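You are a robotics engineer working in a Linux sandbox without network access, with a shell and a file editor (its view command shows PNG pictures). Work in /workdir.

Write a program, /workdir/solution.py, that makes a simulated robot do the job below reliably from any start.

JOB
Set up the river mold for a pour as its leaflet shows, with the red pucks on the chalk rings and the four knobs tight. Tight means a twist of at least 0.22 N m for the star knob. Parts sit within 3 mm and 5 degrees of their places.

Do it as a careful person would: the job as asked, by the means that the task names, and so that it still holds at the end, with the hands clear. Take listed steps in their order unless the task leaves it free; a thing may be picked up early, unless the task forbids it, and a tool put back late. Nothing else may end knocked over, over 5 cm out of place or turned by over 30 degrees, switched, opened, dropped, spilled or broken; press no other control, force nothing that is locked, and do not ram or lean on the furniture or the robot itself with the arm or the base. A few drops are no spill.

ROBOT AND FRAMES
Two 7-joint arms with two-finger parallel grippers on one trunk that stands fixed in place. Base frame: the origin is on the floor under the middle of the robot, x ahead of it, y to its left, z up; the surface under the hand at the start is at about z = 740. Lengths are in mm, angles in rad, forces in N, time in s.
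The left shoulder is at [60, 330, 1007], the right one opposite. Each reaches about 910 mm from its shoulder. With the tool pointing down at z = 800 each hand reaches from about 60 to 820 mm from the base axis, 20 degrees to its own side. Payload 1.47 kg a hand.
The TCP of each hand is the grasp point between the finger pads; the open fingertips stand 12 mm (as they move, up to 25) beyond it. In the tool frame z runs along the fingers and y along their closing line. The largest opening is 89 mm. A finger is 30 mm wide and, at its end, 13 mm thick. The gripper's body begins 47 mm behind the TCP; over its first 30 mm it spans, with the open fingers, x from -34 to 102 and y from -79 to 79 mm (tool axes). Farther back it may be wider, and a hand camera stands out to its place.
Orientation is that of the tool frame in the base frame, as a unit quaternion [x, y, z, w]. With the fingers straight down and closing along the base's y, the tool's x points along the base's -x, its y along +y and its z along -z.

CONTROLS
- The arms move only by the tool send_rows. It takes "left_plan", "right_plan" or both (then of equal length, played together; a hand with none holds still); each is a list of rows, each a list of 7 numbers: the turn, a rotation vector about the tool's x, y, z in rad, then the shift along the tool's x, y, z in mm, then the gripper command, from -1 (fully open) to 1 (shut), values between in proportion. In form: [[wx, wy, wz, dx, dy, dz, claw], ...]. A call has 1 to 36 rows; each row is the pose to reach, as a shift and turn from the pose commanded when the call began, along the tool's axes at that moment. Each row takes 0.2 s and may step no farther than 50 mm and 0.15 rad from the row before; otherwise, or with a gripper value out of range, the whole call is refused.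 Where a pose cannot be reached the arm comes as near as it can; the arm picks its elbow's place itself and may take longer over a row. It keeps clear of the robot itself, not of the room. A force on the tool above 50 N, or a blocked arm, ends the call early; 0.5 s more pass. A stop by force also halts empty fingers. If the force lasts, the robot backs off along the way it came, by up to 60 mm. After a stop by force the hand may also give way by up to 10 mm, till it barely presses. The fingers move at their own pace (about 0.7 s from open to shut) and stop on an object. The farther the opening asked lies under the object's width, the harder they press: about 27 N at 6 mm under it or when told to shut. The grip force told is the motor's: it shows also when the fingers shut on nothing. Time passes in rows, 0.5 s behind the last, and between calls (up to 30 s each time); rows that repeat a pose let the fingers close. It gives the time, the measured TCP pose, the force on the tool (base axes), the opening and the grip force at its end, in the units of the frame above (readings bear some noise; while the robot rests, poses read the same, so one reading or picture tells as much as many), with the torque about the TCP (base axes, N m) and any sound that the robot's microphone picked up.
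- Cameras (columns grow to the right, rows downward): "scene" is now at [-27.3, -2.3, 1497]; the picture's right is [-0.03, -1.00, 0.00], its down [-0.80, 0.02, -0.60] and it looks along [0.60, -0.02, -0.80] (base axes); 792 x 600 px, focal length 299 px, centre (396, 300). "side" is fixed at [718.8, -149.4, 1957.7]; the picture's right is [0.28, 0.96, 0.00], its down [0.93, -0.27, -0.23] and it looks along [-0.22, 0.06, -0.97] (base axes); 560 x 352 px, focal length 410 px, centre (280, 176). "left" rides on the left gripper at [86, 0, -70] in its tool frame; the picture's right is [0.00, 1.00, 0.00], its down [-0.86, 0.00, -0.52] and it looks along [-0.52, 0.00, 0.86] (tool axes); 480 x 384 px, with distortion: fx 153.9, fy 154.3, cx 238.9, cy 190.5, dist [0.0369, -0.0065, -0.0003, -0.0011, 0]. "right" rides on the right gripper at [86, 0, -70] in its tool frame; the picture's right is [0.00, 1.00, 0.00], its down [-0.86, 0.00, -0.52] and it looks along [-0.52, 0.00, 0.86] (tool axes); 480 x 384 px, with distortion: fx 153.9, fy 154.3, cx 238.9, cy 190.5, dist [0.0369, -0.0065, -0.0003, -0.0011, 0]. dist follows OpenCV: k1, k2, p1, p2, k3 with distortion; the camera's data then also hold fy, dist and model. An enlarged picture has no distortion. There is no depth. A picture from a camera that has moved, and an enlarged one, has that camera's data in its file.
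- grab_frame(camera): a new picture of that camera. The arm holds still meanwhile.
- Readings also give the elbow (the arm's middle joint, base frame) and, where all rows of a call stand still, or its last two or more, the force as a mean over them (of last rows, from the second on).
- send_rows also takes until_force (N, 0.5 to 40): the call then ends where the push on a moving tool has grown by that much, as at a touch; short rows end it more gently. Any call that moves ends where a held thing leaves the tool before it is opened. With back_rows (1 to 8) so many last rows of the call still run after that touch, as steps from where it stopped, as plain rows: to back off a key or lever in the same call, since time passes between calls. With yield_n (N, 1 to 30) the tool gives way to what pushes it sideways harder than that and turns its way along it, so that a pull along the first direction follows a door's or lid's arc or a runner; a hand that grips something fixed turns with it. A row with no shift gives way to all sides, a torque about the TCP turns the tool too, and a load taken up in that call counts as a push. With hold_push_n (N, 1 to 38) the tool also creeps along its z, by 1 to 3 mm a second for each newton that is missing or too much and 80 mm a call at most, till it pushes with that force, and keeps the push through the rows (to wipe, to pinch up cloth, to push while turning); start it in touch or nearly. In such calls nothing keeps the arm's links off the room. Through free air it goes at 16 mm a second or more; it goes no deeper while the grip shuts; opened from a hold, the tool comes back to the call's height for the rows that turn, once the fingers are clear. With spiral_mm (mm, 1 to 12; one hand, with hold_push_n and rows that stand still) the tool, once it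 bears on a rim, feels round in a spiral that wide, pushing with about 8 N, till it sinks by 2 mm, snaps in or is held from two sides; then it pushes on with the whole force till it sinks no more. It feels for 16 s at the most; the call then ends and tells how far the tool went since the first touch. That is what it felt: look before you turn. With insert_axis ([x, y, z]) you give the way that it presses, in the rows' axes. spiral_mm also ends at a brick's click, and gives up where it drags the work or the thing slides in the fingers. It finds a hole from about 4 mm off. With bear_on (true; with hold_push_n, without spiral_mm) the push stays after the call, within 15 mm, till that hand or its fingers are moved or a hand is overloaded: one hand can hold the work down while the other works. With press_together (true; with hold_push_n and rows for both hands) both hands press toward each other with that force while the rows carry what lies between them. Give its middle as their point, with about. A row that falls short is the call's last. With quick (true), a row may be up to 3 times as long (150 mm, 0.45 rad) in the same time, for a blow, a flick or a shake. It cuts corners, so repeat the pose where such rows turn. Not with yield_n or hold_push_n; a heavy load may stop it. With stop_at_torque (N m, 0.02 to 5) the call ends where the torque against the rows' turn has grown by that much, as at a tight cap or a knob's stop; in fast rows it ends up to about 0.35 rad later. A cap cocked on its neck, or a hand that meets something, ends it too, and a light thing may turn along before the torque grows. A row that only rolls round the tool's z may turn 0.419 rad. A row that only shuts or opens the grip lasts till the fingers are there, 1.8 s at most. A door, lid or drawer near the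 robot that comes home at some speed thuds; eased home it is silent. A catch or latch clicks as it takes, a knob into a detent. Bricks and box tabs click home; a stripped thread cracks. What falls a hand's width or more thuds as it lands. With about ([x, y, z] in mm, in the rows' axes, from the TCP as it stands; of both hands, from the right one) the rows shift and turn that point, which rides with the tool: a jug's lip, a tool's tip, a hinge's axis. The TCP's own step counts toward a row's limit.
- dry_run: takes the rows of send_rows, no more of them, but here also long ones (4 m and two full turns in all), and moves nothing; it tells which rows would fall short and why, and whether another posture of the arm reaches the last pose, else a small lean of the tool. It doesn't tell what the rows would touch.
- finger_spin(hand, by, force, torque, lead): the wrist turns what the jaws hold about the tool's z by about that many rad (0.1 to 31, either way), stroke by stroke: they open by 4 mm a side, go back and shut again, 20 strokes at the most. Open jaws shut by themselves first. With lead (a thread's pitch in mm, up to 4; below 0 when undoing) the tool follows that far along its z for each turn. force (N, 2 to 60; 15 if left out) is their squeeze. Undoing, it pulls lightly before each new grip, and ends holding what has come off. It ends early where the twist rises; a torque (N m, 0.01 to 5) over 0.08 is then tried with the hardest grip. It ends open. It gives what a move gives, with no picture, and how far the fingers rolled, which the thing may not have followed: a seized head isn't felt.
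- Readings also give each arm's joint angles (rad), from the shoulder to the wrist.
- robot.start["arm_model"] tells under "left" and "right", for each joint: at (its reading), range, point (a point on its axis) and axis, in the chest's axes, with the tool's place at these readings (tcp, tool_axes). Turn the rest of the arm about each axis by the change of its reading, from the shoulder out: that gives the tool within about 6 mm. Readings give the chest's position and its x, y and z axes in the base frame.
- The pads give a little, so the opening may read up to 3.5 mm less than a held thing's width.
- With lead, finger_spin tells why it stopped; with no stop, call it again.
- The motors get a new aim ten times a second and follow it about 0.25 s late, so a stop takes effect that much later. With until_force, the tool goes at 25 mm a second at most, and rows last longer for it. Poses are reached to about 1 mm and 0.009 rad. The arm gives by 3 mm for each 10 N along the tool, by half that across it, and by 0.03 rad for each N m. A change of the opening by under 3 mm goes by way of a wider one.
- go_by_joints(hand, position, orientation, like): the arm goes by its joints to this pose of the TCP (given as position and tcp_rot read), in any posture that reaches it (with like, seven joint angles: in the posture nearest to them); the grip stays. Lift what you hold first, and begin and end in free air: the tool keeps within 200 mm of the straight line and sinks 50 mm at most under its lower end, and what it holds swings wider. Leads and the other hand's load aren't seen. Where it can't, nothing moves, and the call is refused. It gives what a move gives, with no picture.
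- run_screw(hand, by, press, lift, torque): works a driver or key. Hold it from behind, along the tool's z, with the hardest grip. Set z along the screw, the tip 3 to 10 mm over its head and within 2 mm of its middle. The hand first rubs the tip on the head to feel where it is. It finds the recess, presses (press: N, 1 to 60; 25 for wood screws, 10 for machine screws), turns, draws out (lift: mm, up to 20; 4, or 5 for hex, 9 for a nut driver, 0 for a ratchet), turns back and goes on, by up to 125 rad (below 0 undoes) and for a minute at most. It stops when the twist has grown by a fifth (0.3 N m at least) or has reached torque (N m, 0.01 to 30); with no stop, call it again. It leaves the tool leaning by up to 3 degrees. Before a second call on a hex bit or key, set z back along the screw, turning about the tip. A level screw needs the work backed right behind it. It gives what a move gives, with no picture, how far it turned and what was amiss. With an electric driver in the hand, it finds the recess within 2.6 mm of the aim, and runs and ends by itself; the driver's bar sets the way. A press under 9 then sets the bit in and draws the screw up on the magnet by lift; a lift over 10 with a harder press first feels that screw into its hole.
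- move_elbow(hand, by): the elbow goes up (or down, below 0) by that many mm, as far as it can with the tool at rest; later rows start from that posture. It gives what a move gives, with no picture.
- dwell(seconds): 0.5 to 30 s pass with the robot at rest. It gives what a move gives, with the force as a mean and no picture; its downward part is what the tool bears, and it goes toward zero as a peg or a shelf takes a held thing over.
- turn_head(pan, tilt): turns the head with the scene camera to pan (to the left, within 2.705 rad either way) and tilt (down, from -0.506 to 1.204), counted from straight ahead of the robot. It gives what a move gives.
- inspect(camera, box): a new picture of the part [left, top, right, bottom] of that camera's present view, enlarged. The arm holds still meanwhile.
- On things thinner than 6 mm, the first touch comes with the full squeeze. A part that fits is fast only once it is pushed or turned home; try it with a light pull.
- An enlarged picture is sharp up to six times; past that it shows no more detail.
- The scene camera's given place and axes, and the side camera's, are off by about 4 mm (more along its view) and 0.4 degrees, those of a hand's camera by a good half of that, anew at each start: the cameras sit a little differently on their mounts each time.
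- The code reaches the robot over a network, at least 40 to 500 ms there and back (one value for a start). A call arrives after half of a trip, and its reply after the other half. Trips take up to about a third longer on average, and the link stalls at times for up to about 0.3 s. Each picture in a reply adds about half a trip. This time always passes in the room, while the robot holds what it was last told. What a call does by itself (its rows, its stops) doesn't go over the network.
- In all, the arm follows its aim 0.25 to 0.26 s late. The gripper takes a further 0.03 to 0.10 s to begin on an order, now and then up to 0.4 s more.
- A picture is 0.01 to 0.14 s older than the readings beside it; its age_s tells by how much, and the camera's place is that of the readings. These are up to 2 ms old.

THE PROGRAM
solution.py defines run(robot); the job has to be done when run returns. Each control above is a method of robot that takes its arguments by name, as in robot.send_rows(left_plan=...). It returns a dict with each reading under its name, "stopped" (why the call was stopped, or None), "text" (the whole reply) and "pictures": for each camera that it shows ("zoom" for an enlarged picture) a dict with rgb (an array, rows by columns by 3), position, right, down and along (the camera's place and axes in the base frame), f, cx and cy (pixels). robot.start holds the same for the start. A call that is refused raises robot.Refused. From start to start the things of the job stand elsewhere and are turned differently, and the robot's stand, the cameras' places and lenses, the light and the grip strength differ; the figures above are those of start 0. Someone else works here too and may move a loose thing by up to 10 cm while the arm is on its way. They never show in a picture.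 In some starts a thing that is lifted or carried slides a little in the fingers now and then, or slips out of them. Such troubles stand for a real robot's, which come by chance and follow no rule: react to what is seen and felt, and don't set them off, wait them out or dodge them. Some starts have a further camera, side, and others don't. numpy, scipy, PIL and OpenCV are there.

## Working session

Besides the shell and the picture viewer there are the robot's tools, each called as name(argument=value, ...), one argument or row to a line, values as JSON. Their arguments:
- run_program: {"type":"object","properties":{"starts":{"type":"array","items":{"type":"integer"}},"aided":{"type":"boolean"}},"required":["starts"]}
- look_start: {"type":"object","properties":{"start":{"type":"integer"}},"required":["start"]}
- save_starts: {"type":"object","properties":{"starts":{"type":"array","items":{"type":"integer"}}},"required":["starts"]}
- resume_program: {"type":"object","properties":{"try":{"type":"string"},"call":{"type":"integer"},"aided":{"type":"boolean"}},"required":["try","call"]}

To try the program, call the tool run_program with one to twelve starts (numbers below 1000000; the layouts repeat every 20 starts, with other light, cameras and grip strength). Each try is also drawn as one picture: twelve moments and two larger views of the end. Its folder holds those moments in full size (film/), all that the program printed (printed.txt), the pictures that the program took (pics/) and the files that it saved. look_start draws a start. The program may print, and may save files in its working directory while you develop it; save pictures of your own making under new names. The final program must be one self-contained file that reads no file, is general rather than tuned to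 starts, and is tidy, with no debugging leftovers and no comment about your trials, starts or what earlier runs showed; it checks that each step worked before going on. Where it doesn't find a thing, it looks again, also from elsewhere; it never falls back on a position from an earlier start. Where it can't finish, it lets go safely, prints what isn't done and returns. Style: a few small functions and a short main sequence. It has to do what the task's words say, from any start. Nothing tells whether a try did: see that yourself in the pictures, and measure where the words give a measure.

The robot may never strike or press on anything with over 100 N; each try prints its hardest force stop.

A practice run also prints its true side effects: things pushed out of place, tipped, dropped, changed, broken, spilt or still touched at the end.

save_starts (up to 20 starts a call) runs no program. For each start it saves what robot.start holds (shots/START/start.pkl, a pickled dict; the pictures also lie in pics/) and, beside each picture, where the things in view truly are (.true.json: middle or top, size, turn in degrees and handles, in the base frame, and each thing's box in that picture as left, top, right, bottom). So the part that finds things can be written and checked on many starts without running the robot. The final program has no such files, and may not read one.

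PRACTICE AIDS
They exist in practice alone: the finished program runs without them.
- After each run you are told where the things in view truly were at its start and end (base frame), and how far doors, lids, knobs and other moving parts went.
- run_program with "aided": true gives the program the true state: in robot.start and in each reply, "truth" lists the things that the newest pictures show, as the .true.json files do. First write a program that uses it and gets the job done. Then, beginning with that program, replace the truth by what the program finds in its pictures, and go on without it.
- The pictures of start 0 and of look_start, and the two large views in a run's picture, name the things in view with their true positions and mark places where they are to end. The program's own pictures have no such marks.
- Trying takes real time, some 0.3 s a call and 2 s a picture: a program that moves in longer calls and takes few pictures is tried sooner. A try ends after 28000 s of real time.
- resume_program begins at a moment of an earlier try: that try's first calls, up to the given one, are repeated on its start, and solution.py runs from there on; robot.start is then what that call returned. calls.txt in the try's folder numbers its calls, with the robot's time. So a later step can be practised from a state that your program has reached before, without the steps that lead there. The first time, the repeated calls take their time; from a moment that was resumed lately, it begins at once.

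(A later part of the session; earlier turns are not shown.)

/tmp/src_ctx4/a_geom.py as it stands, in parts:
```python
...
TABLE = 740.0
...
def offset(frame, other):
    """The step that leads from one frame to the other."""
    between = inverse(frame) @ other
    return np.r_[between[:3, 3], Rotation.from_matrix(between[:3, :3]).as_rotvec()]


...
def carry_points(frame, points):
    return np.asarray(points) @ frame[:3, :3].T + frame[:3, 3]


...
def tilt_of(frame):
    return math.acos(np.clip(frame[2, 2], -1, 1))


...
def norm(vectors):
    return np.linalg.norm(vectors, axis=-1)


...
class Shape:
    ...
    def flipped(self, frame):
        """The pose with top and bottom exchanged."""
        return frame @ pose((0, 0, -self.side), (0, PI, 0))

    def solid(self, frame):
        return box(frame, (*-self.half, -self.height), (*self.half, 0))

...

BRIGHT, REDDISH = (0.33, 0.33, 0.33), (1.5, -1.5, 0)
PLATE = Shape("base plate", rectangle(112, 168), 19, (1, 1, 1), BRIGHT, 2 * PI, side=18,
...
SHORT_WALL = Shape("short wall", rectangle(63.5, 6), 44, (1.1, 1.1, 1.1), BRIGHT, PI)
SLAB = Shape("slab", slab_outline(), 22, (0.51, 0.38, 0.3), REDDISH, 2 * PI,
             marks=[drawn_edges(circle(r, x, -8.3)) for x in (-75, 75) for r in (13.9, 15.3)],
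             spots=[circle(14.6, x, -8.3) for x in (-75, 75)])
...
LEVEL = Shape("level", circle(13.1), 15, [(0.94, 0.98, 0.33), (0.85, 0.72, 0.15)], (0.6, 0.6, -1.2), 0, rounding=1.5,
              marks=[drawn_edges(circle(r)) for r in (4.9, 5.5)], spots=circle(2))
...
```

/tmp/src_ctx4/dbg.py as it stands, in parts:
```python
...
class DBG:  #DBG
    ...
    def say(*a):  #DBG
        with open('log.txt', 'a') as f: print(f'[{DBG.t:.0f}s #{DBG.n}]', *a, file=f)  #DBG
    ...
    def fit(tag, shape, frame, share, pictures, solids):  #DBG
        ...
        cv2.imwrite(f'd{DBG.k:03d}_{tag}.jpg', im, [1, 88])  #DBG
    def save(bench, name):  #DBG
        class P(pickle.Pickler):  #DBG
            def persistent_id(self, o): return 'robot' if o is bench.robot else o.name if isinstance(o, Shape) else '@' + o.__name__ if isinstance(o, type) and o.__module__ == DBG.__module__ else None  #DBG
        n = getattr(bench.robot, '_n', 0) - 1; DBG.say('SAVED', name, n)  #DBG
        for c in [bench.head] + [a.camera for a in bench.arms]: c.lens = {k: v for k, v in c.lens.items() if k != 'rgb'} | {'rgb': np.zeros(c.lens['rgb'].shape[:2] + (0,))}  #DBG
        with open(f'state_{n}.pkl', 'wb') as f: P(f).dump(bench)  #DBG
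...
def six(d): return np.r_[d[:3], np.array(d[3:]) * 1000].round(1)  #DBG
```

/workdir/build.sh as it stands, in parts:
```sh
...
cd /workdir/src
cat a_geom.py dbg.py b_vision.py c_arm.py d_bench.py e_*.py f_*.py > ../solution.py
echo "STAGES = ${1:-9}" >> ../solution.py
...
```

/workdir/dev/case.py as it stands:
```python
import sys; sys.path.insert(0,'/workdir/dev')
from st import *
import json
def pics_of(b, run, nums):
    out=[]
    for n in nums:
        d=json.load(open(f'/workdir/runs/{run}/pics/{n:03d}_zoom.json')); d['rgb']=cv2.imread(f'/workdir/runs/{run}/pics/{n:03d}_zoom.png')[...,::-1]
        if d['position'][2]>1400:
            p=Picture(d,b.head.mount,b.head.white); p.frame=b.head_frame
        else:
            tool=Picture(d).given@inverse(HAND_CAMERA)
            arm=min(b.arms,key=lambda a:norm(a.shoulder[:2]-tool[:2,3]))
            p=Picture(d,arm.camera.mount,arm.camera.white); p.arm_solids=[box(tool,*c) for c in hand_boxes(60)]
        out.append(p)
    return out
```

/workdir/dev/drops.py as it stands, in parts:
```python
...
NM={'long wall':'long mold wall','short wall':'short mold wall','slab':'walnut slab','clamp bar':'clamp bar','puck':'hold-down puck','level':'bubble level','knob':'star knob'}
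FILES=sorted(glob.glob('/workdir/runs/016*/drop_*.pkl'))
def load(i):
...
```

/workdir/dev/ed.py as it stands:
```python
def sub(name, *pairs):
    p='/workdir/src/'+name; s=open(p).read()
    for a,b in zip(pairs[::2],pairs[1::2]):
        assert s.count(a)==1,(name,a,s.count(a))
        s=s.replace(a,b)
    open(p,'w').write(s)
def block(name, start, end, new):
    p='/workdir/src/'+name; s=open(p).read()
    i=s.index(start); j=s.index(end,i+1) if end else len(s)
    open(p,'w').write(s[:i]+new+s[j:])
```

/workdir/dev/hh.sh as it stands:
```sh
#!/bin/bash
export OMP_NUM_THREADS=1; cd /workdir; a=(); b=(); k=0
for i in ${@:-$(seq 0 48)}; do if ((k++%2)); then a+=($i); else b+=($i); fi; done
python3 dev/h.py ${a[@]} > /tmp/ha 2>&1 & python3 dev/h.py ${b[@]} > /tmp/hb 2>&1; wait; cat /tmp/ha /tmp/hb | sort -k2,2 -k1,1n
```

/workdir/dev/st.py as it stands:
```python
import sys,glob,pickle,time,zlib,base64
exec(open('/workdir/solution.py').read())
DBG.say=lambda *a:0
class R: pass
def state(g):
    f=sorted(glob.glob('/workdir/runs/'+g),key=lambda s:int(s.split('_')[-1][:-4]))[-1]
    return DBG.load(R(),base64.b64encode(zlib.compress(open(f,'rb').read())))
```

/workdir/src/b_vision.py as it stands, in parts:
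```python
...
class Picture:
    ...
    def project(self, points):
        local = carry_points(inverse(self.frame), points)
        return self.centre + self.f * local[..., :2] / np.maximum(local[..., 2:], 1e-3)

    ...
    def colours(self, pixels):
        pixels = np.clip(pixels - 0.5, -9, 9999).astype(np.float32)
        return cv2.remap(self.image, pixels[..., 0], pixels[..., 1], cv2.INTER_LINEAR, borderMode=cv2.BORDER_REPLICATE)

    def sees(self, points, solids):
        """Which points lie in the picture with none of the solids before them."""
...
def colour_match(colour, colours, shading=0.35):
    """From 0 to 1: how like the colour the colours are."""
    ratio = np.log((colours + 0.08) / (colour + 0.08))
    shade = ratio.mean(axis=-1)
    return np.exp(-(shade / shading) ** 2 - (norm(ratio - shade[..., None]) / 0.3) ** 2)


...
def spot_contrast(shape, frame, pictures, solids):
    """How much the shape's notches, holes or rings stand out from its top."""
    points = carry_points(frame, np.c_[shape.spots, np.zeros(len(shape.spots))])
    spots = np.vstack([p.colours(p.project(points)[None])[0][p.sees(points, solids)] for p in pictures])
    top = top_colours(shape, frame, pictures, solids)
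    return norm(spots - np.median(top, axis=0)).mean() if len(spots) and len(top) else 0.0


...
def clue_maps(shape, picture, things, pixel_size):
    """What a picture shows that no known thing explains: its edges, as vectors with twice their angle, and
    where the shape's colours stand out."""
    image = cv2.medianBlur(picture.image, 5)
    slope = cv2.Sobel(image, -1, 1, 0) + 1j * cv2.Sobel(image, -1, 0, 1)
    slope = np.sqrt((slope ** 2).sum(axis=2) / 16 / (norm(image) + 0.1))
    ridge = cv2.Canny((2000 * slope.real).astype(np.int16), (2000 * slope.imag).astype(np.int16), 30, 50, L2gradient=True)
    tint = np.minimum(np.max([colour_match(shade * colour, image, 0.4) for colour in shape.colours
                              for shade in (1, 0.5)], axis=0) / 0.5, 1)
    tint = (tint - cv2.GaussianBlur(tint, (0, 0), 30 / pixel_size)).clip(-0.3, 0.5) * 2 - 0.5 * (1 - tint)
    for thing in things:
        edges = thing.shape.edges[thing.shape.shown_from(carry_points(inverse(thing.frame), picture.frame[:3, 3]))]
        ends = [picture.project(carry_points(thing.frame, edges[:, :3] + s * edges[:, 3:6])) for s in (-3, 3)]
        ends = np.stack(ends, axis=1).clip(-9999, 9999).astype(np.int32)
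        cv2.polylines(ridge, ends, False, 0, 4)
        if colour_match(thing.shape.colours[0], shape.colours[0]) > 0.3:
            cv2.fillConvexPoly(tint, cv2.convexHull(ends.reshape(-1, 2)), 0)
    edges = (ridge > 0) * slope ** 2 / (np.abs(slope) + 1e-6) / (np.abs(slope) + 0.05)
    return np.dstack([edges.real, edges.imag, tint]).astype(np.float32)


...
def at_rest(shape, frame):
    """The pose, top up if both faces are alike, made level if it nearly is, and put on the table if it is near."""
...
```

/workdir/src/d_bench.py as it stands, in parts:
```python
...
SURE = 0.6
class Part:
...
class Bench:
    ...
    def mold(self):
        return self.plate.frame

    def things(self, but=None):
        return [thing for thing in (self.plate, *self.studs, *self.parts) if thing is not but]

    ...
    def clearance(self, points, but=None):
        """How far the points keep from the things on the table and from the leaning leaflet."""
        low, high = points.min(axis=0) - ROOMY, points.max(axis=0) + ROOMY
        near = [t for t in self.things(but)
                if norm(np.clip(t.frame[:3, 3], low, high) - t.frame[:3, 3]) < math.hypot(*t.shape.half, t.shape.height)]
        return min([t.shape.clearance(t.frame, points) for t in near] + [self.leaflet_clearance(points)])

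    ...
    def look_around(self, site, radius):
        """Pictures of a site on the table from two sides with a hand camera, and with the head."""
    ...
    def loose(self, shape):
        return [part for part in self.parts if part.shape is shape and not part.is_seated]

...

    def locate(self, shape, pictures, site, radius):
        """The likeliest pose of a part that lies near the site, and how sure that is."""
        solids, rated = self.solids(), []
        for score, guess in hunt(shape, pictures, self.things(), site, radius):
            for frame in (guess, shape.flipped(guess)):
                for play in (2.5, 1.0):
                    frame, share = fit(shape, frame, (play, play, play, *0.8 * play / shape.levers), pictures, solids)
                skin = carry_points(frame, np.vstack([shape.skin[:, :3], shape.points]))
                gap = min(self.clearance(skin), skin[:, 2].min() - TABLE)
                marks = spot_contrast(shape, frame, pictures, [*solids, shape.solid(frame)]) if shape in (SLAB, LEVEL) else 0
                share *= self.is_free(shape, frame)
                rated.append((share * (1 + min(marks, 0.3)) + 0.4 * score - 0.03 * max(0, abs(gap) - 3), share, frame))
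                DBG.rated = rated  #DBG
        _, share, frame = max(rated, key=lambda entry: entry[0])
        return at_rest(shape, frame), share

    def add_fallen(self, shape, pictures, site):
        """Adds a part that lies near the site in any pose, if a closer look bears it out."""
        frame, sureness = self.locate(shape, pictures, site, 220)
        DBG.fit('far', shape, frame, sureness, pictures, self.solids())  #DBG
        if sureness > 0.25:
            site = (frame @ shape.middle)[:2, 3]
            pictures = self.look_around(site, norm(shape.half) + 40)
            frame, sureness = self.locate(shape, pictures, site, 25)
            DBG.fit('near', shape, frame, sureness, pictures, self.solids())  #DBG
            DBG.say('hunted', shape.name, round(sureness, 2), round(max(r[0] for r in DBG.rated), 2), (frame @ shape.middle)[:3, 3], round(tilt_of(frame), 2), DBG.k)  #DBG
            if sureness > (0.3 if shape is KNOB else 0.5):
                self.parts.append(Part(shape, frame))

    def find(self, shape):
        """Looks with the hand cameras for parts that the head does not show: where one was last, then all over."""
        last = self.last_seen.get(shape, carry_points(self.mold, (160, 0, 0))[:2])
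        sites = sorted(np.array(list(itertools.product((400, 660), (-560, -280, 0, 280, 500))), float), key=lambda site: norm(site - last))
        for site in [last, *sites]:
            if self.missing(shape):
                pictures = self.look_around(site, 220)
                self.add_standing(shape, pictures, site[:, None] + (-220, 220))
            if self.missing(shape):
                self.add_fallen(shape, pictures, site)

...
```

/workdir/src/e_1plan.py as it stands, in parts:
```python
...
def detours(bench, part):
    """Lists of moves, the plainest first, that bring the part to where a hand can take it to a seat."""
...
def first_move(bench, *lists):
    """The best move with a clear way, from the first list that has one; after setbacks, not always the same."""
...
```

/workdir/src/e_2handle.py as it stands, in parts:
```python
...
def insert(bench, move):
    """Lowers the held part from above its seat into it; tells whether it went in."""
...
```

View /workdir/dev/a.png

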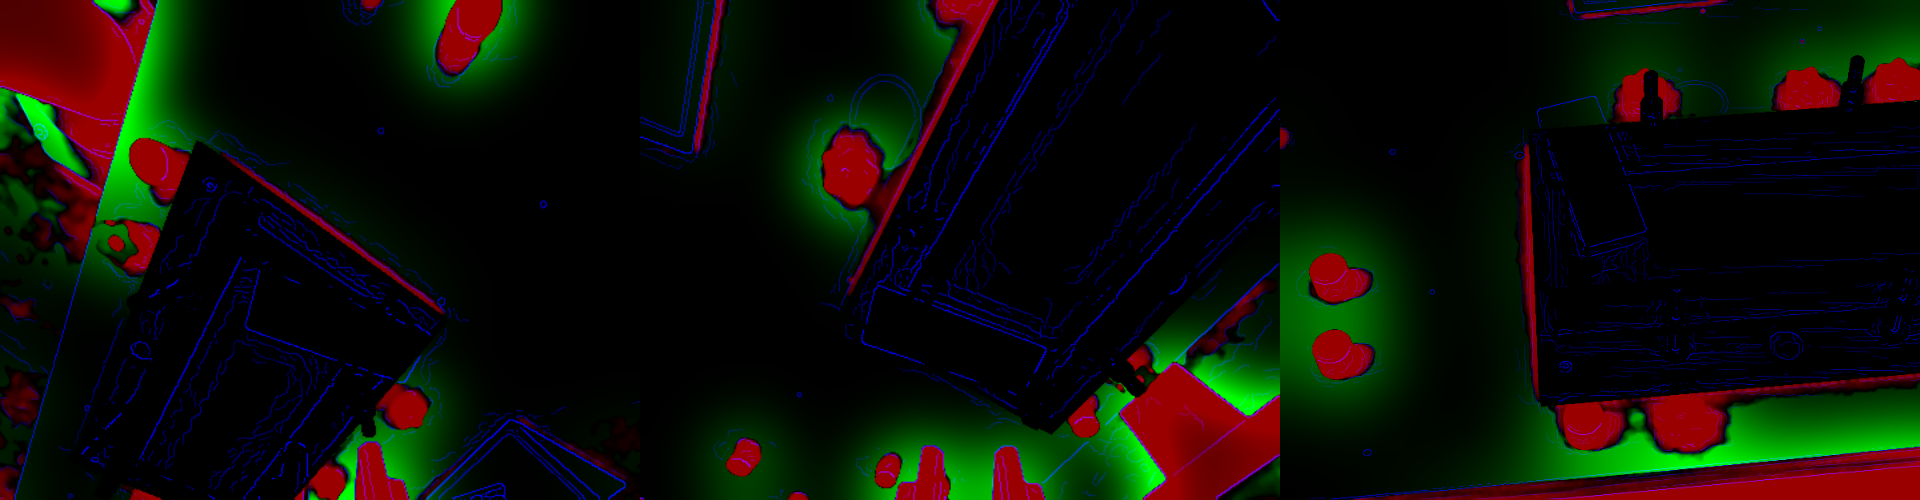

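```bash
cd /workdir && cp -r src /tmp/src_ctx5 && python3 - <<'E'
import sys; sys.path.insert(0,'/workdir/dev')
from ed import *
block('d_bench.py','    def locate(','    def find(self','''    def locate(self, shape, pictures, site, radius):
        """The likeliest pose of a part that lies near the site, and how sure that is."""
        solids, rated = self.solids(), []
        for score, guess in hunt(shape, pictures, self.things(), site, radius):
            for frame in (guess, shape.flipped(guess)):
                for play in (2.5, 1.0):
                    frame, share = fit(shape, frame, (play, play, play, *0.8 * play / shape.levers), pictures, solids)
                skin = carry_points(frame, np.vstack([shape.skin[:, :3], shape.points]))
                gap = min(self.clearance(skin), skin[:, 2].min() - TABLE)
                marks = spot_contrast(shape, frame, pictures, [*solids, shape.solid(frame)]) if shape in (SLAB, LEVEL) else 0
                sureness = share * (1 + min(marks, 0.3)) + 0.4 * score - 0.03 * max(0, abs(gap) - 3)
                rated.append((sureness * (self.clearance((frame @ shape.middle)[None, :3, 3]) > 0), frame))
                DBG.rated = rated  #DBG
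        sureness, frame = max(rated, key=lambda entry: entry[0])
        return at_rest(shape, frame), sureness

    def add_fallen(self, shape, pictures, site):
        """Adds a part that lies near the site in any pose, if a closer look bears it out."""
        DBG.hunt(self, shape, pictures, site)  #DBG
        frame, sureness = self.locate(shape, pictures, site, 220)
        DBG.fit('far', shape, frame, sureness, pictures, self.solids())  #DBG
        if sureness > 0.35:
            site = (frame @ shape.middle)[:2, 3]
            pictures = self.look_around(site, norm(shape.half) + 40)
            frame, sureness = self.locate(shape, pictures, site, 25)
            DBG.fit('near', shape, frame, sureness, pictures, self.solids())  #DBG
            DBG.say('hunted', shape.name, round(sureness, 2), (frame @ shape.middle)[:3, 3], round(tilt_of(frame), 2), DBG.k)  #DBG
            if sureness > SURE:
                self.parts.append(Part(shape, frame))

''')
sub('dbg.py','    def save(bench','''    hunts = 0; last_hunt = -99  #DBG
    def hunt(bench, shape, pictures, site):  #DBG
        if DBG.n - DBG.last_hunt > 22 and DBG.hunts < 8:  #DBG
            DBG.hunts += 1  #DBG
            pickle.dump(dict(shape=shape.name, site=site, leaflet=bench.leaflet, things=[(t.shape.name, t.frame) for t in bench.things()], truth=DBG.truth,  #DBG
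                             pics=[p.__dict__ | {'image': p.image.astype(np.float16)} for p in pictures]), open(f'drop_{DBG.n:04d}.pkl', 'wb'))  #DBG
        DBG.last_hunt = DBG.n  #DBG
    def save(bench''')
E
./build.sh
cat > /tmp/t.py <<'E'
import sys; sys.path.insert(0,'/workdir/dev')
from case import *
import os
os.makedirs('/workdir/runs/x_cases',exist_ok=True); os.chdir('/workdir/runs/x_cases')
def dump(k,run,st,nums,shape,site,truth,drop=None):
    b=state(run+'/'+st); P=pics_of(b,run,nums)
    if drop is not None: b.parts=[p for p in b.parts if not (p.shape is shape and not p.is_seated and norm(p.frame[:2,3]-drop)<15)]
    DBG.n=k*100; DBG.truth=[truth]; DBG.hunt(b,shape,P,np.array(site,float))
dump(1,'023_start14','state*',[261,263,266],SHORT_WALL,(540,-14),dict(name='short mold wall',centre=[545,-6,803],tilt=90))
E
python3 /tmp/t.py; sed -i "s#FILES=sorted(glob.glob('/workdir/runs/016\*/drop_\*.pkl'))#FILES=sorted(glob.glob('/workdir/runs/016*/drop_*.pkl'))+sorted(glob.glob('/workdir/runs/x_*/drop_*.pkl'))+sorted(glob.glob('/workdir/runs/0[2-9]*/drop_*.pkl'))#" dev/drops.py; time dev/hh.sh $(seq 0 49) > /tmp/base.txt; cat /tmp/base.txt
```

```text
1655 ../solution.py
1 clamp bar OK  share 1.05 tot 1.05 err 1 tilt 90/90 14s
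9 clamp bar OK  share 0.51 tot 0.51 err 1 tilt 0/0 13s
14 clamp bar OK  share 1.07 tot 1.07 err 1 tilt 90/90 13s
23 clamp bar OK  share 1.27 tot 1.27 err 1 tilt 0/0 13s
25 clamp bar OK  share 1.15 tot 1.15 err 1 tilt 3/3 13s
29 clamp bar OK  share 0.86 tot 0.86 err 3 tilt 3/3 13s
32 clamp bar OK  share 0.88 tot 0.88 err 1 tilt 18/161 14s
35 clamp bar OK  share 0.88 tot 0.88 err 1 tilt 0/2 14s
47 clamp bar OK  share 1.23 tot 1.23 err 1 tilt 18/17 13s
4 knob BAD share 0.69 tot 0.69 err 3 tilt 159/43 14s
11 knob OK  share 1.03 tot 1.03 err 1 tilt 90/90 12s
15 knob OK  share 0.91 tot 0.91 err 1 tilt 180/180 12s
19 knob OK  share 1.08 tot 1.08 err 2 tilt 40/41 12s
26 knob BAD share 0.95 tot 0.95 err 966 tilt 0/0 13s
30 knob BAD share 1.04 tot 1.04 err 117 tilt 0/180 13s
33 knob BAD share 0.72 tot 0.72 err 6 tilt 90/90 13s
36 knob BAD share 0.44 tot 0.44 err 92 tilt 106/90 13s
37 knob OK  share 0.99 tot 0.99 err 1 tilt 89/90 13s
38 knob BAD share 0.76 tot 0.76 err 932 tilt 70/0 14s
40 knob OK  share 1.10 tot 1.10 err 2 tilt 0/0 14s
41 knob OK  share 1.05 tot 1.05 err 1 tilt 0/0 13s
44 knob OK  share 1.02 tot 1.02 err 0 tilt 41/41 13s
6 level OK  share 1.36 tot 1.36 err 2 tilt 0/0 14s
8 level OK  share 1.32 tot 1.32 err 1 tilt 180/180 13s
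22 level OK  share 1.03 tot 1.03 err 2 tilt 31/20 13s
28 level OK  share 1.23 tot 1.23 err 2 tilt 0/0 13s
34 level BAD share 0.95 tot 0.95 err 8 tilt 60/0 14s
39 level BAD share 0.97 tot 0.97 err 11 tilt 98/90 13s
48 level OK  share 1.19 tot 1.19 err 0 tilt 88/90 13s
0 long wall OK  share 0.89 tot 0.89 err 1 tilt 0/0 15s
20 long wall BAD share -0.00 tot -0.00 err 272 tilt 58/14 14s
43 long wall OK  share 0.98 tot 0.98 err 3 tilt 87/86 14s
2 puck OK  share 1.25 tot 1.25 err 1 tilt 0/0 14s
12 puck OK  share 1.01 tot 1.01 err 1 tilt 26/30 13s
16 puck OK  share 1.33 tot 1.33 err 0 tilt 27/30 12s
18 puck OK  share 1.09 tot 1.09 err 1 tilt 0/180 13s
27 puck OK  share 1.05 tot 1.05 err 1 tilt 0/0 12s
31 puck OK  share 1.28 tot 1.28 err 1 tilt 0/0 13s
46 puck BAD share 0.64 tot 0.64 err 812 tilt 85/180 13s
3 short wall BAD share 0.13 tot 0.13 err 120 tilt 70/101 13s
10 short wall OK  share 0.78 tot 0.78 err 3 tilt 87/90 13s
17 short wall OK  share 0.82 tot 0.82 err 2 tilt 0/0 13s
42 short wall OK  share 1.03 tot 1.03 err 1 tilt 90/90 14s
49 short wall OK  share 0.82 tot 0.82 err 1 tilt 90/90 13s
5 slab OK  share 1.24 tot 1.24 err 1 tilt 180/180 15s
7 slab OK  share 1.30 tot 1.30 err 1 tilt 0/0 15s
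13 slab OK  share 1.18 tot 1.18 err 0 tilt 0/0 14s
21 slab BAD share 0.49 tot 0.49 err 9 tilt 175/180 14s
24 slab OK  share 1.21 tot 1.21 err 1 tilt 90/90 14s
45 slab OK  share 1.22 tot 1.22 err 4 tilt 0/1 14s
real	5m38.503s
user	10m30.114s
sys	0m38.469s
```

```bash
cd /workdir && cat > /tmp/t.py <<'E'
import sys; sys.path.insert(0,'/workdir/dev')
from drops import *
for i in range(0,50,4):
    b,shape,site,pics,tr=load(i); x,y=b.mold[:2,3]
    pts=np.array([(x+a,y+c,TABLE) for a in range(-120,200,20) for c in range(-330,331,20)],float)
    print(i,[np.median(p.colours(p.project(pts)[None])[0][p.sees(pts,b.solids())],axis=0) for p in pics])
ims=[cv2.resize(cv2.imread(f),(396,300)) for f in sorted(glob.glob('/workdir/shots/*/pics/000_scene.png'))[:20]]
cv2.imwrite('/workdir/dev/a.png',np.vstack([np.hstack(ims[i:i+5]) for i in range(0,20,5)]))
E
python3 /tmp/t.py
```

```text
0 [array([0.42, 0.54, 0.46], dtype=float32), array([0.43, 0.55, 0.47], dtype=float32), array([0.4 , 0.53, 0.44], dtype=float32)]
4 [array([0.37, 0.47, 0.4 ], dtype=float32), array([0.39, 0.49, 0.42], dtype=float32), array([0.4 , 0.53, 0.44], dtype=float32)]
8 [array([0.46, 0.57, 0.48], dtype=float32), array([0.47, 0.59, 0.5 ], dtype=float32), array([0.4 , 0.51, 0.42], dtype=float32)]
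12 [array([0.47, 0.58, 0.49], dtype=float32), array([0.5 , 0.61, 0.52], dtype=float32), array([0.4 , 0.51, 0.42], dtype=float32)]
16 [array([0.46, 0.57, 0.48], dtype=float32), array([0.49, 0.6 , 0.51], dtype=float32), array([0.4 , 0.52, 0.43], dtype=float32)]
20 [array([0.33, 0.43, 0.36], dtype=float32), array([0.36, 0.46, 0.39], dtype=float32), array([0.4 , 0.52, 0.43], dtype=float32)]
24 [array([0.39, 0.45, 0.38], dtype=float32), array([0.37, 0.43, 0.36], dtype=float32), array([0.34, 0.42, 0.36], dtype=float32)]
28 [array([0.46, 0.57, 0.49], dtype=float32), array([0.44, 0.56, 0.48], dtype=float32), array([0.38, 0.49, 0.4 ], dtype=float32)]
32 [array([0.43, 0.56, 0.47], dtype=float32), array([0.43, 0.56, 0.47], dtype=float32), array([0.4 , 0.52, 0.44], dtype=float32)]
36 [array([0.34, 0.44, 0.37], dtype=float32), array([0.38, 0.48, 0.41], dtype=float32), array([0.39, 0.52, 0.43], dtype=float32)]
40 [array([0.34, 0.44, 0.37], dtype=float32), array([0.36, 0.46, 0.39], dtype=float32), array([0.39, 0.51, 0.43], dtype=float32)]
44 [array([0.5 , 0.62, 0.54], dtype=float32), array([0.47, 0.6 , 0.51], dtype=float32), array([0.42, 0.55, 0.46], dtype=float32)]
48 [array([0.42, 0.54, 0.47], dtype=float32), array([0.41, 0.52, 0.45], dtype=float32), array([0.4 , 0.52, 0.44], dtype=float32)]
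```

View /workdir/dev/a.png

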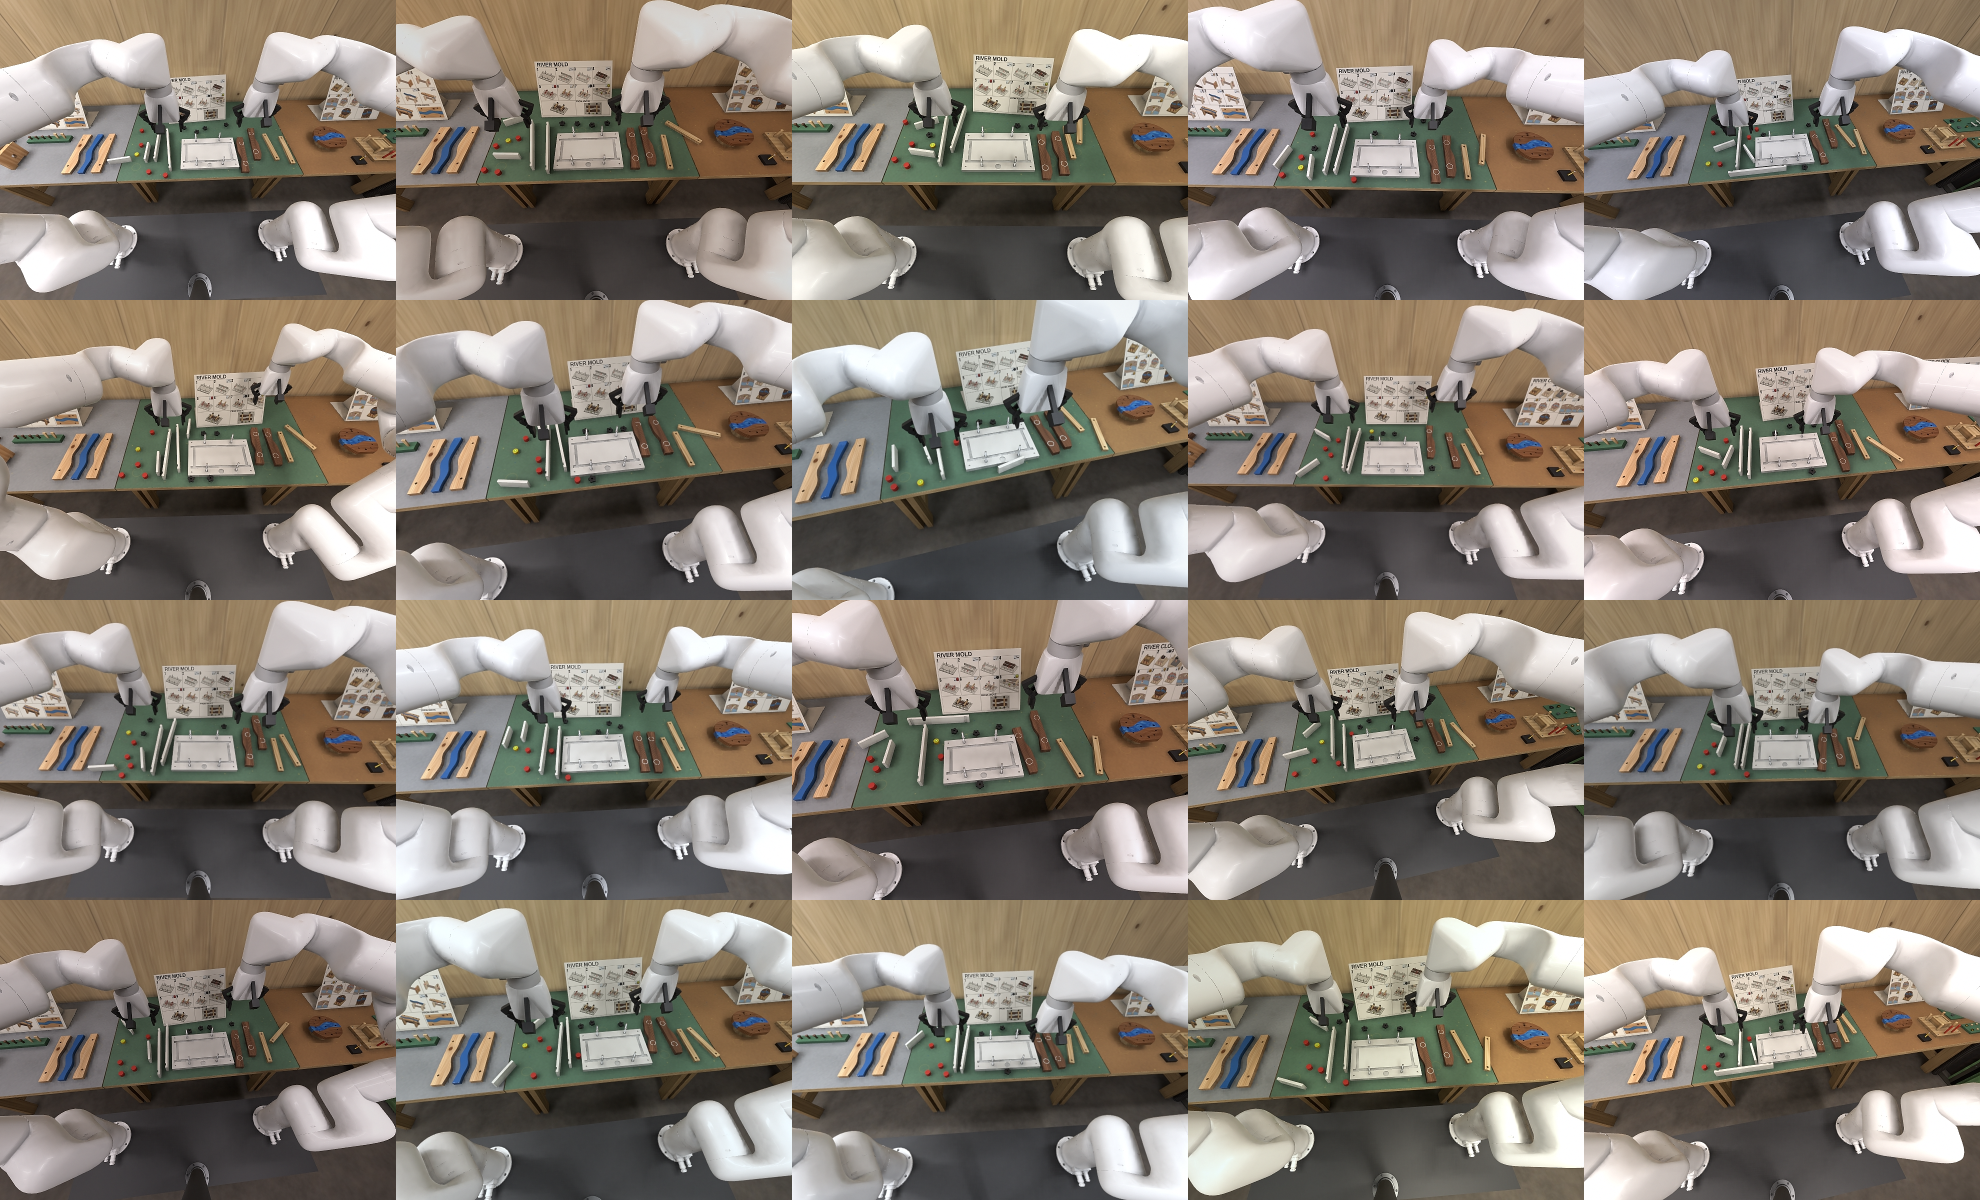

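```bash
cd /workdir && python3 - <<'E'
import sys; sys.path.insert(0,'/workdir/dev')
from ed import *
sub('b_vision.py','''                              for shade in (1, 0.5)], axis=0) / 0.5, 1)
''','''                              for shade in (1, 0.5)], axis=0) / 0.5, 1)
    tint *= 1 - np.minimum(colour_match(TABLE_GREEN, image) / 0.8, 1) ** 2
''')
sub('a_geom.py','BRIGHT, REDDISH = (0.33','TABLE_GREEN = np.array([0.41, 0.53, 0.45])\nBRIGHT, REDDISH = (0.33')
E
./build.sh; time dev/hh.sh $(seq 0 49) > /tmp/new.txt; join <(sort /tmp/base.txt| sed 's/share [-0-9.]* //; s/ [0-9]*s$//') <(sort /tmp/new.txt | sed 's/share [-0-9.]* //; s/ [0-9]*s$//; s/ [a-z ]* \(OK\|BAD\)/ | \1/') | sort -k2,2 -k1,1n
```

```text
1657 ../solution.py
1 clamp bar OK tot 1.05 err 1 tilt 90/90 | OK tot 1.07 err 1 tilt 90/90
9 clamp bar OK tot 0.51 err 1 tilt 0/0 | BAD tot 0.63 err 7 tilt 5/0
14 clamp bar OK tot 1.07 err 1 tilt 90/90 | OK tot 1.19 err 1 tilt 90/90
23 clamp bar OK tot 1.27 err 1 tilt 0/0 | OK tot 1.36 err 1 tilt 0/0
25 clamp bar OK tot 1.15 err 1 tilt 3/3 | OK tot 1.21 err 1 tilt 3/3
29 clamp bar OK tot 0.86 err 3 tilt 3/3 | OK tot 0.94 err 3 tilt 3/3
32 clamp bar OK tot 0.88 err 1 tilt 18/161 | OK tot 0.91 err 1 tilt 22/161
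35 clamp bar OK tot 0.88 err 1 tilt 0/2 | OK tot 0.88 err 1 tilt 2/2
47 clamp bar OK tot 1.23 err 1 tilt 18/17 | OK tot 1.34 err 1 tilt 18/17
4 knob BAD tot 0.69 err 3 tilt 159/43 | BAD tot 0.77 err 3 tilt 160/43
11 knob OK tot 1.03 err 1 tilt 90/90 | OK tot 0.96 err 1 tilt 90/90
15 knob OK tot 0.91 err 1 tilt 180/180 | OK tot 0.92 err 1 tilt 180/180
19 knob OK tot 1.08 err 2 tilt 40/41 | OK tot 1.09 err 2 tilt 40/41
26 knob BAD tot 0.95 err 966 tilt 0/0 | BAD tot 0.99 err 966 tilt 0/0
30 knob BAD tot 1.04 err 117 tilt 0/180 | BAD tot 1.04 err 117 tilt 0/180
33 knob BAD tot 0.72 err 6 tilt 90/90 | BAD tot 0.73 err 10 tilt 90/90
36 knob BAD tot 0.44 err 92 tilt 106/90 | BAD tot 0.43 err 95 tilt 106/90
37 knob OK tot 0.99 err 1 tilt 89/90 | OK tot 0.95 err 1 tilt 89/90
38 knob BAD tot 0.76 err 932 tilt 70/0 | BAD tot 0.62 err 928 tilt 157/0
40 knob OK tot 1.10 err 2 tilt 0/0 | OK tot 1.06 err 1 tilt 0/0
41 knob OK tot 1.05 err 1 tilt 0/0 | OK tot 1.08 err 1 tilt 0/0
44 knob OK tot 1.02 err 0 tilt 41/41 | OK tot 1.01 err 0 tilt 41/41
6 level OK tot 1.36 err 2 tilt 0/0 | OK tot 1.32 err 2 tilt 0/0
8 level OK tot 1.32 err 1 tilt 180/180 | OK tot 1.35 err 1 tilt 180/180
22 level OK tot 1.03 err 2 tilt 31/20 | OK tot 1.01 err 2 tilt 27/20
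28 level OK tot 1.23 err 2 tilt 0/0 | OK tot 1.26 err 1 tilt 0/0
34 level BAD tot 0.95 err 8 tilt 60/0 | OK tot 1.28 err 1 tilt 0/0
39 level BAD tot 0.97 err 11 tilt 98/90 | BAD tot 0.66 err 2 tilt 117/90
48 level OK tot 1.19 err 0 tilt 88/90 | OK tot 1.16 err 0 tilt 90/90
0 long wall OK tot 0.89 err 1 tilt 0/0 | OK tot 0.95 err 1 tilt 0/0
20 long wall BAD tot -0.00 err 272 tilt 58/14 | BAD tot -0.00 err 271 tilt 60/14
43 long wall OK tot 0.98 err 3 tilt 87/86 | OK tot 0.75 err 1 tilt 90/90
2 puck OK tot 1.25 err 1 tilt 0/0 | OK tot 1.25 err 1 tilt 0/0
12 puck OK tot 1.01 err 1 tilt 26/30 | OK tot 0.98 err 1 tilt 26/30
16 puck OK tot 1.33 err 0 tilt 27/30 | OK tot 1.32 err 0 tilt 27/30
18 puck OK tot 1.09 err 1 tilt 0/180 | OK tot 1.10 err 1 tilt 0/180
27 puck OK tot 1.05 err 1 tilt 0/0 | OK tot 1.04 err 1 tilt 0/0
31 puck OK tot 1.28 err 1 tilt 0/0 | OK tot 1.27 err 1 tilt 0/0
46 puck BAD tot 0.64 err 812 tilt 85/180 | BAD tot 0.51 err 854 tilt 89/180
3 short wall BAD tot 0.13 err 120 tilt 70/101 | BAD tot 0.71 err 125 tilt 0/101
10 short wall OK tot 0.78 err 3 tilt 87/90 | OK tot 0.96 err 1 tilt 90/90
17 short wall OK tot 0.82 err 2 tilt 0/0 | OK tot 0.82 err 2 tilt 0/0
42 short wall OK tot 1.03 err 1 tilt 90/90 | OK tot 1.23 err 1 tilt 90/90
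49 short wall OK tot 0.82 err 1 tilt 90/90 | OK tot 0.84 err 2 tilt 90/90
5 slab OK tot 1.24 err 1 tilt 180/180 | OK tot 1.28 err 1 tilt 180/180
7 slab OK tot 1.30 err 1 tilt 0/0 | OK tot 1.35 err 1 tilt 0/0
13 slab OK tot 1.18 err 0 tilt 0/0 | OK tot 1.21 err 0 tilt 0/0
21 slab BAD tot 0.49 err 9 tilt 175/180 | BAD tot 0.46 err 8 tilt 180/180
24 slab OK tot 1.21 err 1 tilt 90/90 | OK tot 1.25 err 1 tilt 90/90
45 slab OK tot 1.22 err 4 tilt 0/1 | OK tot 1.30 err 3 tilt 0/1
real	5m56.404s
user	10m59.135s
sys	0m41.310s
```

```bash
cd /tmp/h && python3 -c "
import cv2,glob,numpy as np
ims=[cv2.imread(glob.glob(f'd{k:03d}_h.jpg')[0]) for k in (3,20,21,9,38,46,36,33,4,39)]
ims=[cv2.resize(i,(1000,262),interpolation=cv2.INTER_AREA) for i in ims]
cv2.imwrite('/workdir/dev/a.png',np.vstack([np.hstack(ims[i:i+2]) for i in range(0,10,2)]))"
```

```text
(no output)
```

View /workdir/dev/a.png

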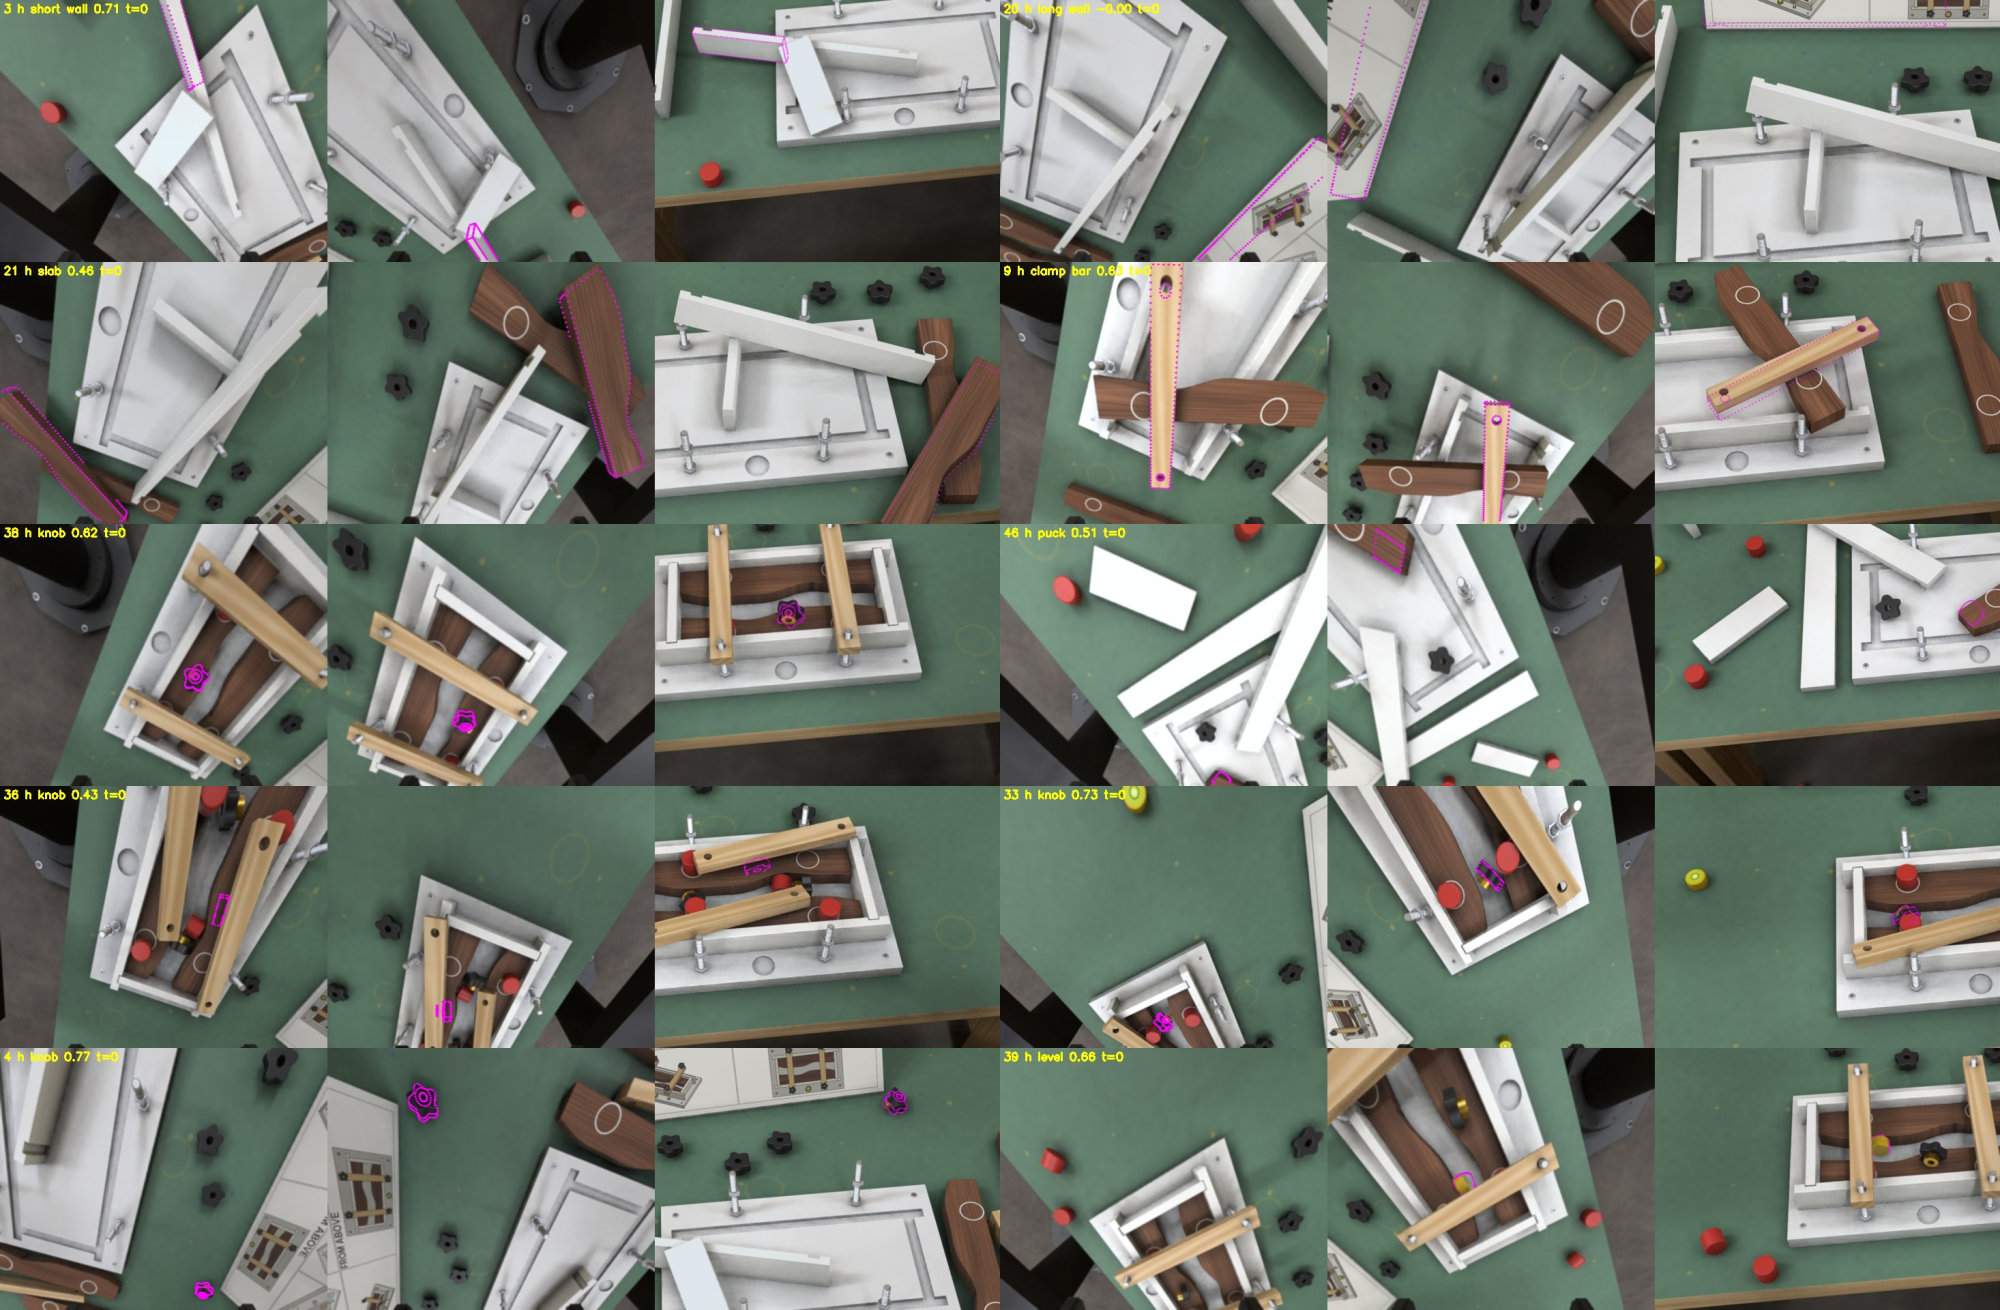

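```bash
cd /workdir && ls runs/023_start5/pics | grep zoom.png | tr '\n' ' ' | cut -c700-1500; ls runs/023_start5 | grep state; cat > /tmp/t.py <<'E'
import sys; sys.path.insert(0,'/workdir/dev')
from case import *
run='023_start5'
for f in sorted(glob.glob(f'/workdir/runs/{run}/pics/3[0-4]*zoom.json')):
    d=json.load(open(f))
    if abs(d['along'][2])<0.3: print(f,d)
E
python3 /tmp/t.py
```

```text
ng 143_zoom.png 144_zoom.png 145_zoom.png 149_zoom.png 150_zoom.png 151_zoom.png 159_zoom.png 162_zoom.png 169_zoom.png 170_zoom.png 171_zoom.png 174_zoom.png 175_zoom.png 176_zoom.png 178_zoom.png 179_zoom.png 180_zoom.png 182_zoom.png 183_zoom.png 184_zoom.png 186_zoom.png 187_zoom.png 188_zoom.png 191_zoom.png 192_zoom.png 193_zoom.png 195_zoom.png 196_zoom.png 197_zoom.png 199_zoom.png 200_zoom.png 201_zoom.png 203_zoom.png 204_zoom.png 205_zoom.png 208_zoom.png 209_zoom.png 210_zoom.png 212_zoom.png 213_zoom.png 214_zoom.png 216_zoom.png 217_zoom.png 218_zoom.png 220_zoom.png 221_zoom.png 222_zoom.png 224_zoom.png 225_zoom.png 226_zoom.png 229_zoom.png 230_zoom.png 231_zoom.png 235_zoom.png 236_zoom.png 237_zoom.png 245_zoom.png 247_zoom.png 255_zoom.png 256_zoom.png 257_zoom.png 259_z
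state_131.pkl
state_211.pkl
state_243.pkl
state_277.pkl
state_320.pkl
state_34.pkl
state_350.pkl
state_455.pkl
state_71.pkl
state_94.pkl
/workdir/runs/023_start5/pics/325_zoom.json {'position': [439.3, 201.6, 950.6], 'right': [0.0084, 0.0037, 1.0], 'down': [-0.8539, 0.5203, 0.0052], 'along': [-0.5204, -0.8539, 0.0075], 'f': 243.4, 'cx': 238.7, 'cy': 288.9, 'age_s': 0.028}
```

```bash
cd /workdir && cat > /tmp/t.py <<'E'
import sys,os; sys.path.insert(0,'/workdir/dev')
from case import *
os.chdir('/tmp/h'); os.system('rm -f d9*')
run='023_start5'; b=state(run+'/state_277.pkl'); P=pics_of(b,run,[325])
part=[p for p in b.loose(SLAB) if tilt_of(p.frame)>2][0]
m=first_move(b,*[detours(b,part)]); print(m.hold.width,m.place.frame[:3,3], m.hold.tool[:3,3])
g=m.place.frame; DBG.k=900
DBG.fit('g',SLAB,g,0,P,[])
for pl in (3,6,10,15):
    f,q=fit(SLAB,g,(pl,pl/3,pl,0.01,2*pl/129,pl/400),P); f,q=fit(SLAB,f,(2,1,2,0.01,0.02,0.01),P); print(pl,q,six(offset(g,f))); DBG.fit('g',SLAB,f,q,P,[])
cv2.imwrite('/workdir/dev/a.png',np.hstack([cv2.imread(f) for f in sorted(glob.glob('d90*'))]))
E
python3 /tmp/t.py
```

```text
36.3 [378.    36.48 950.25] [-52.    -5.25 -36.48]
3 0.5494873455398027 [ -5.4   0.9   0.5  -0.3 100.1 -19.3]
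6 0.6243737004451505 [ -5.2   1.    1.7  -0.5 116.8 -23.4]
10 0.5074244129236505 [ -5.8   0.6  -1.   -0.3  82.5 -16.1]
15 0.6193247217995317 [ -5.4   0.7   0.   -0.9 140.1 -26.6]
```

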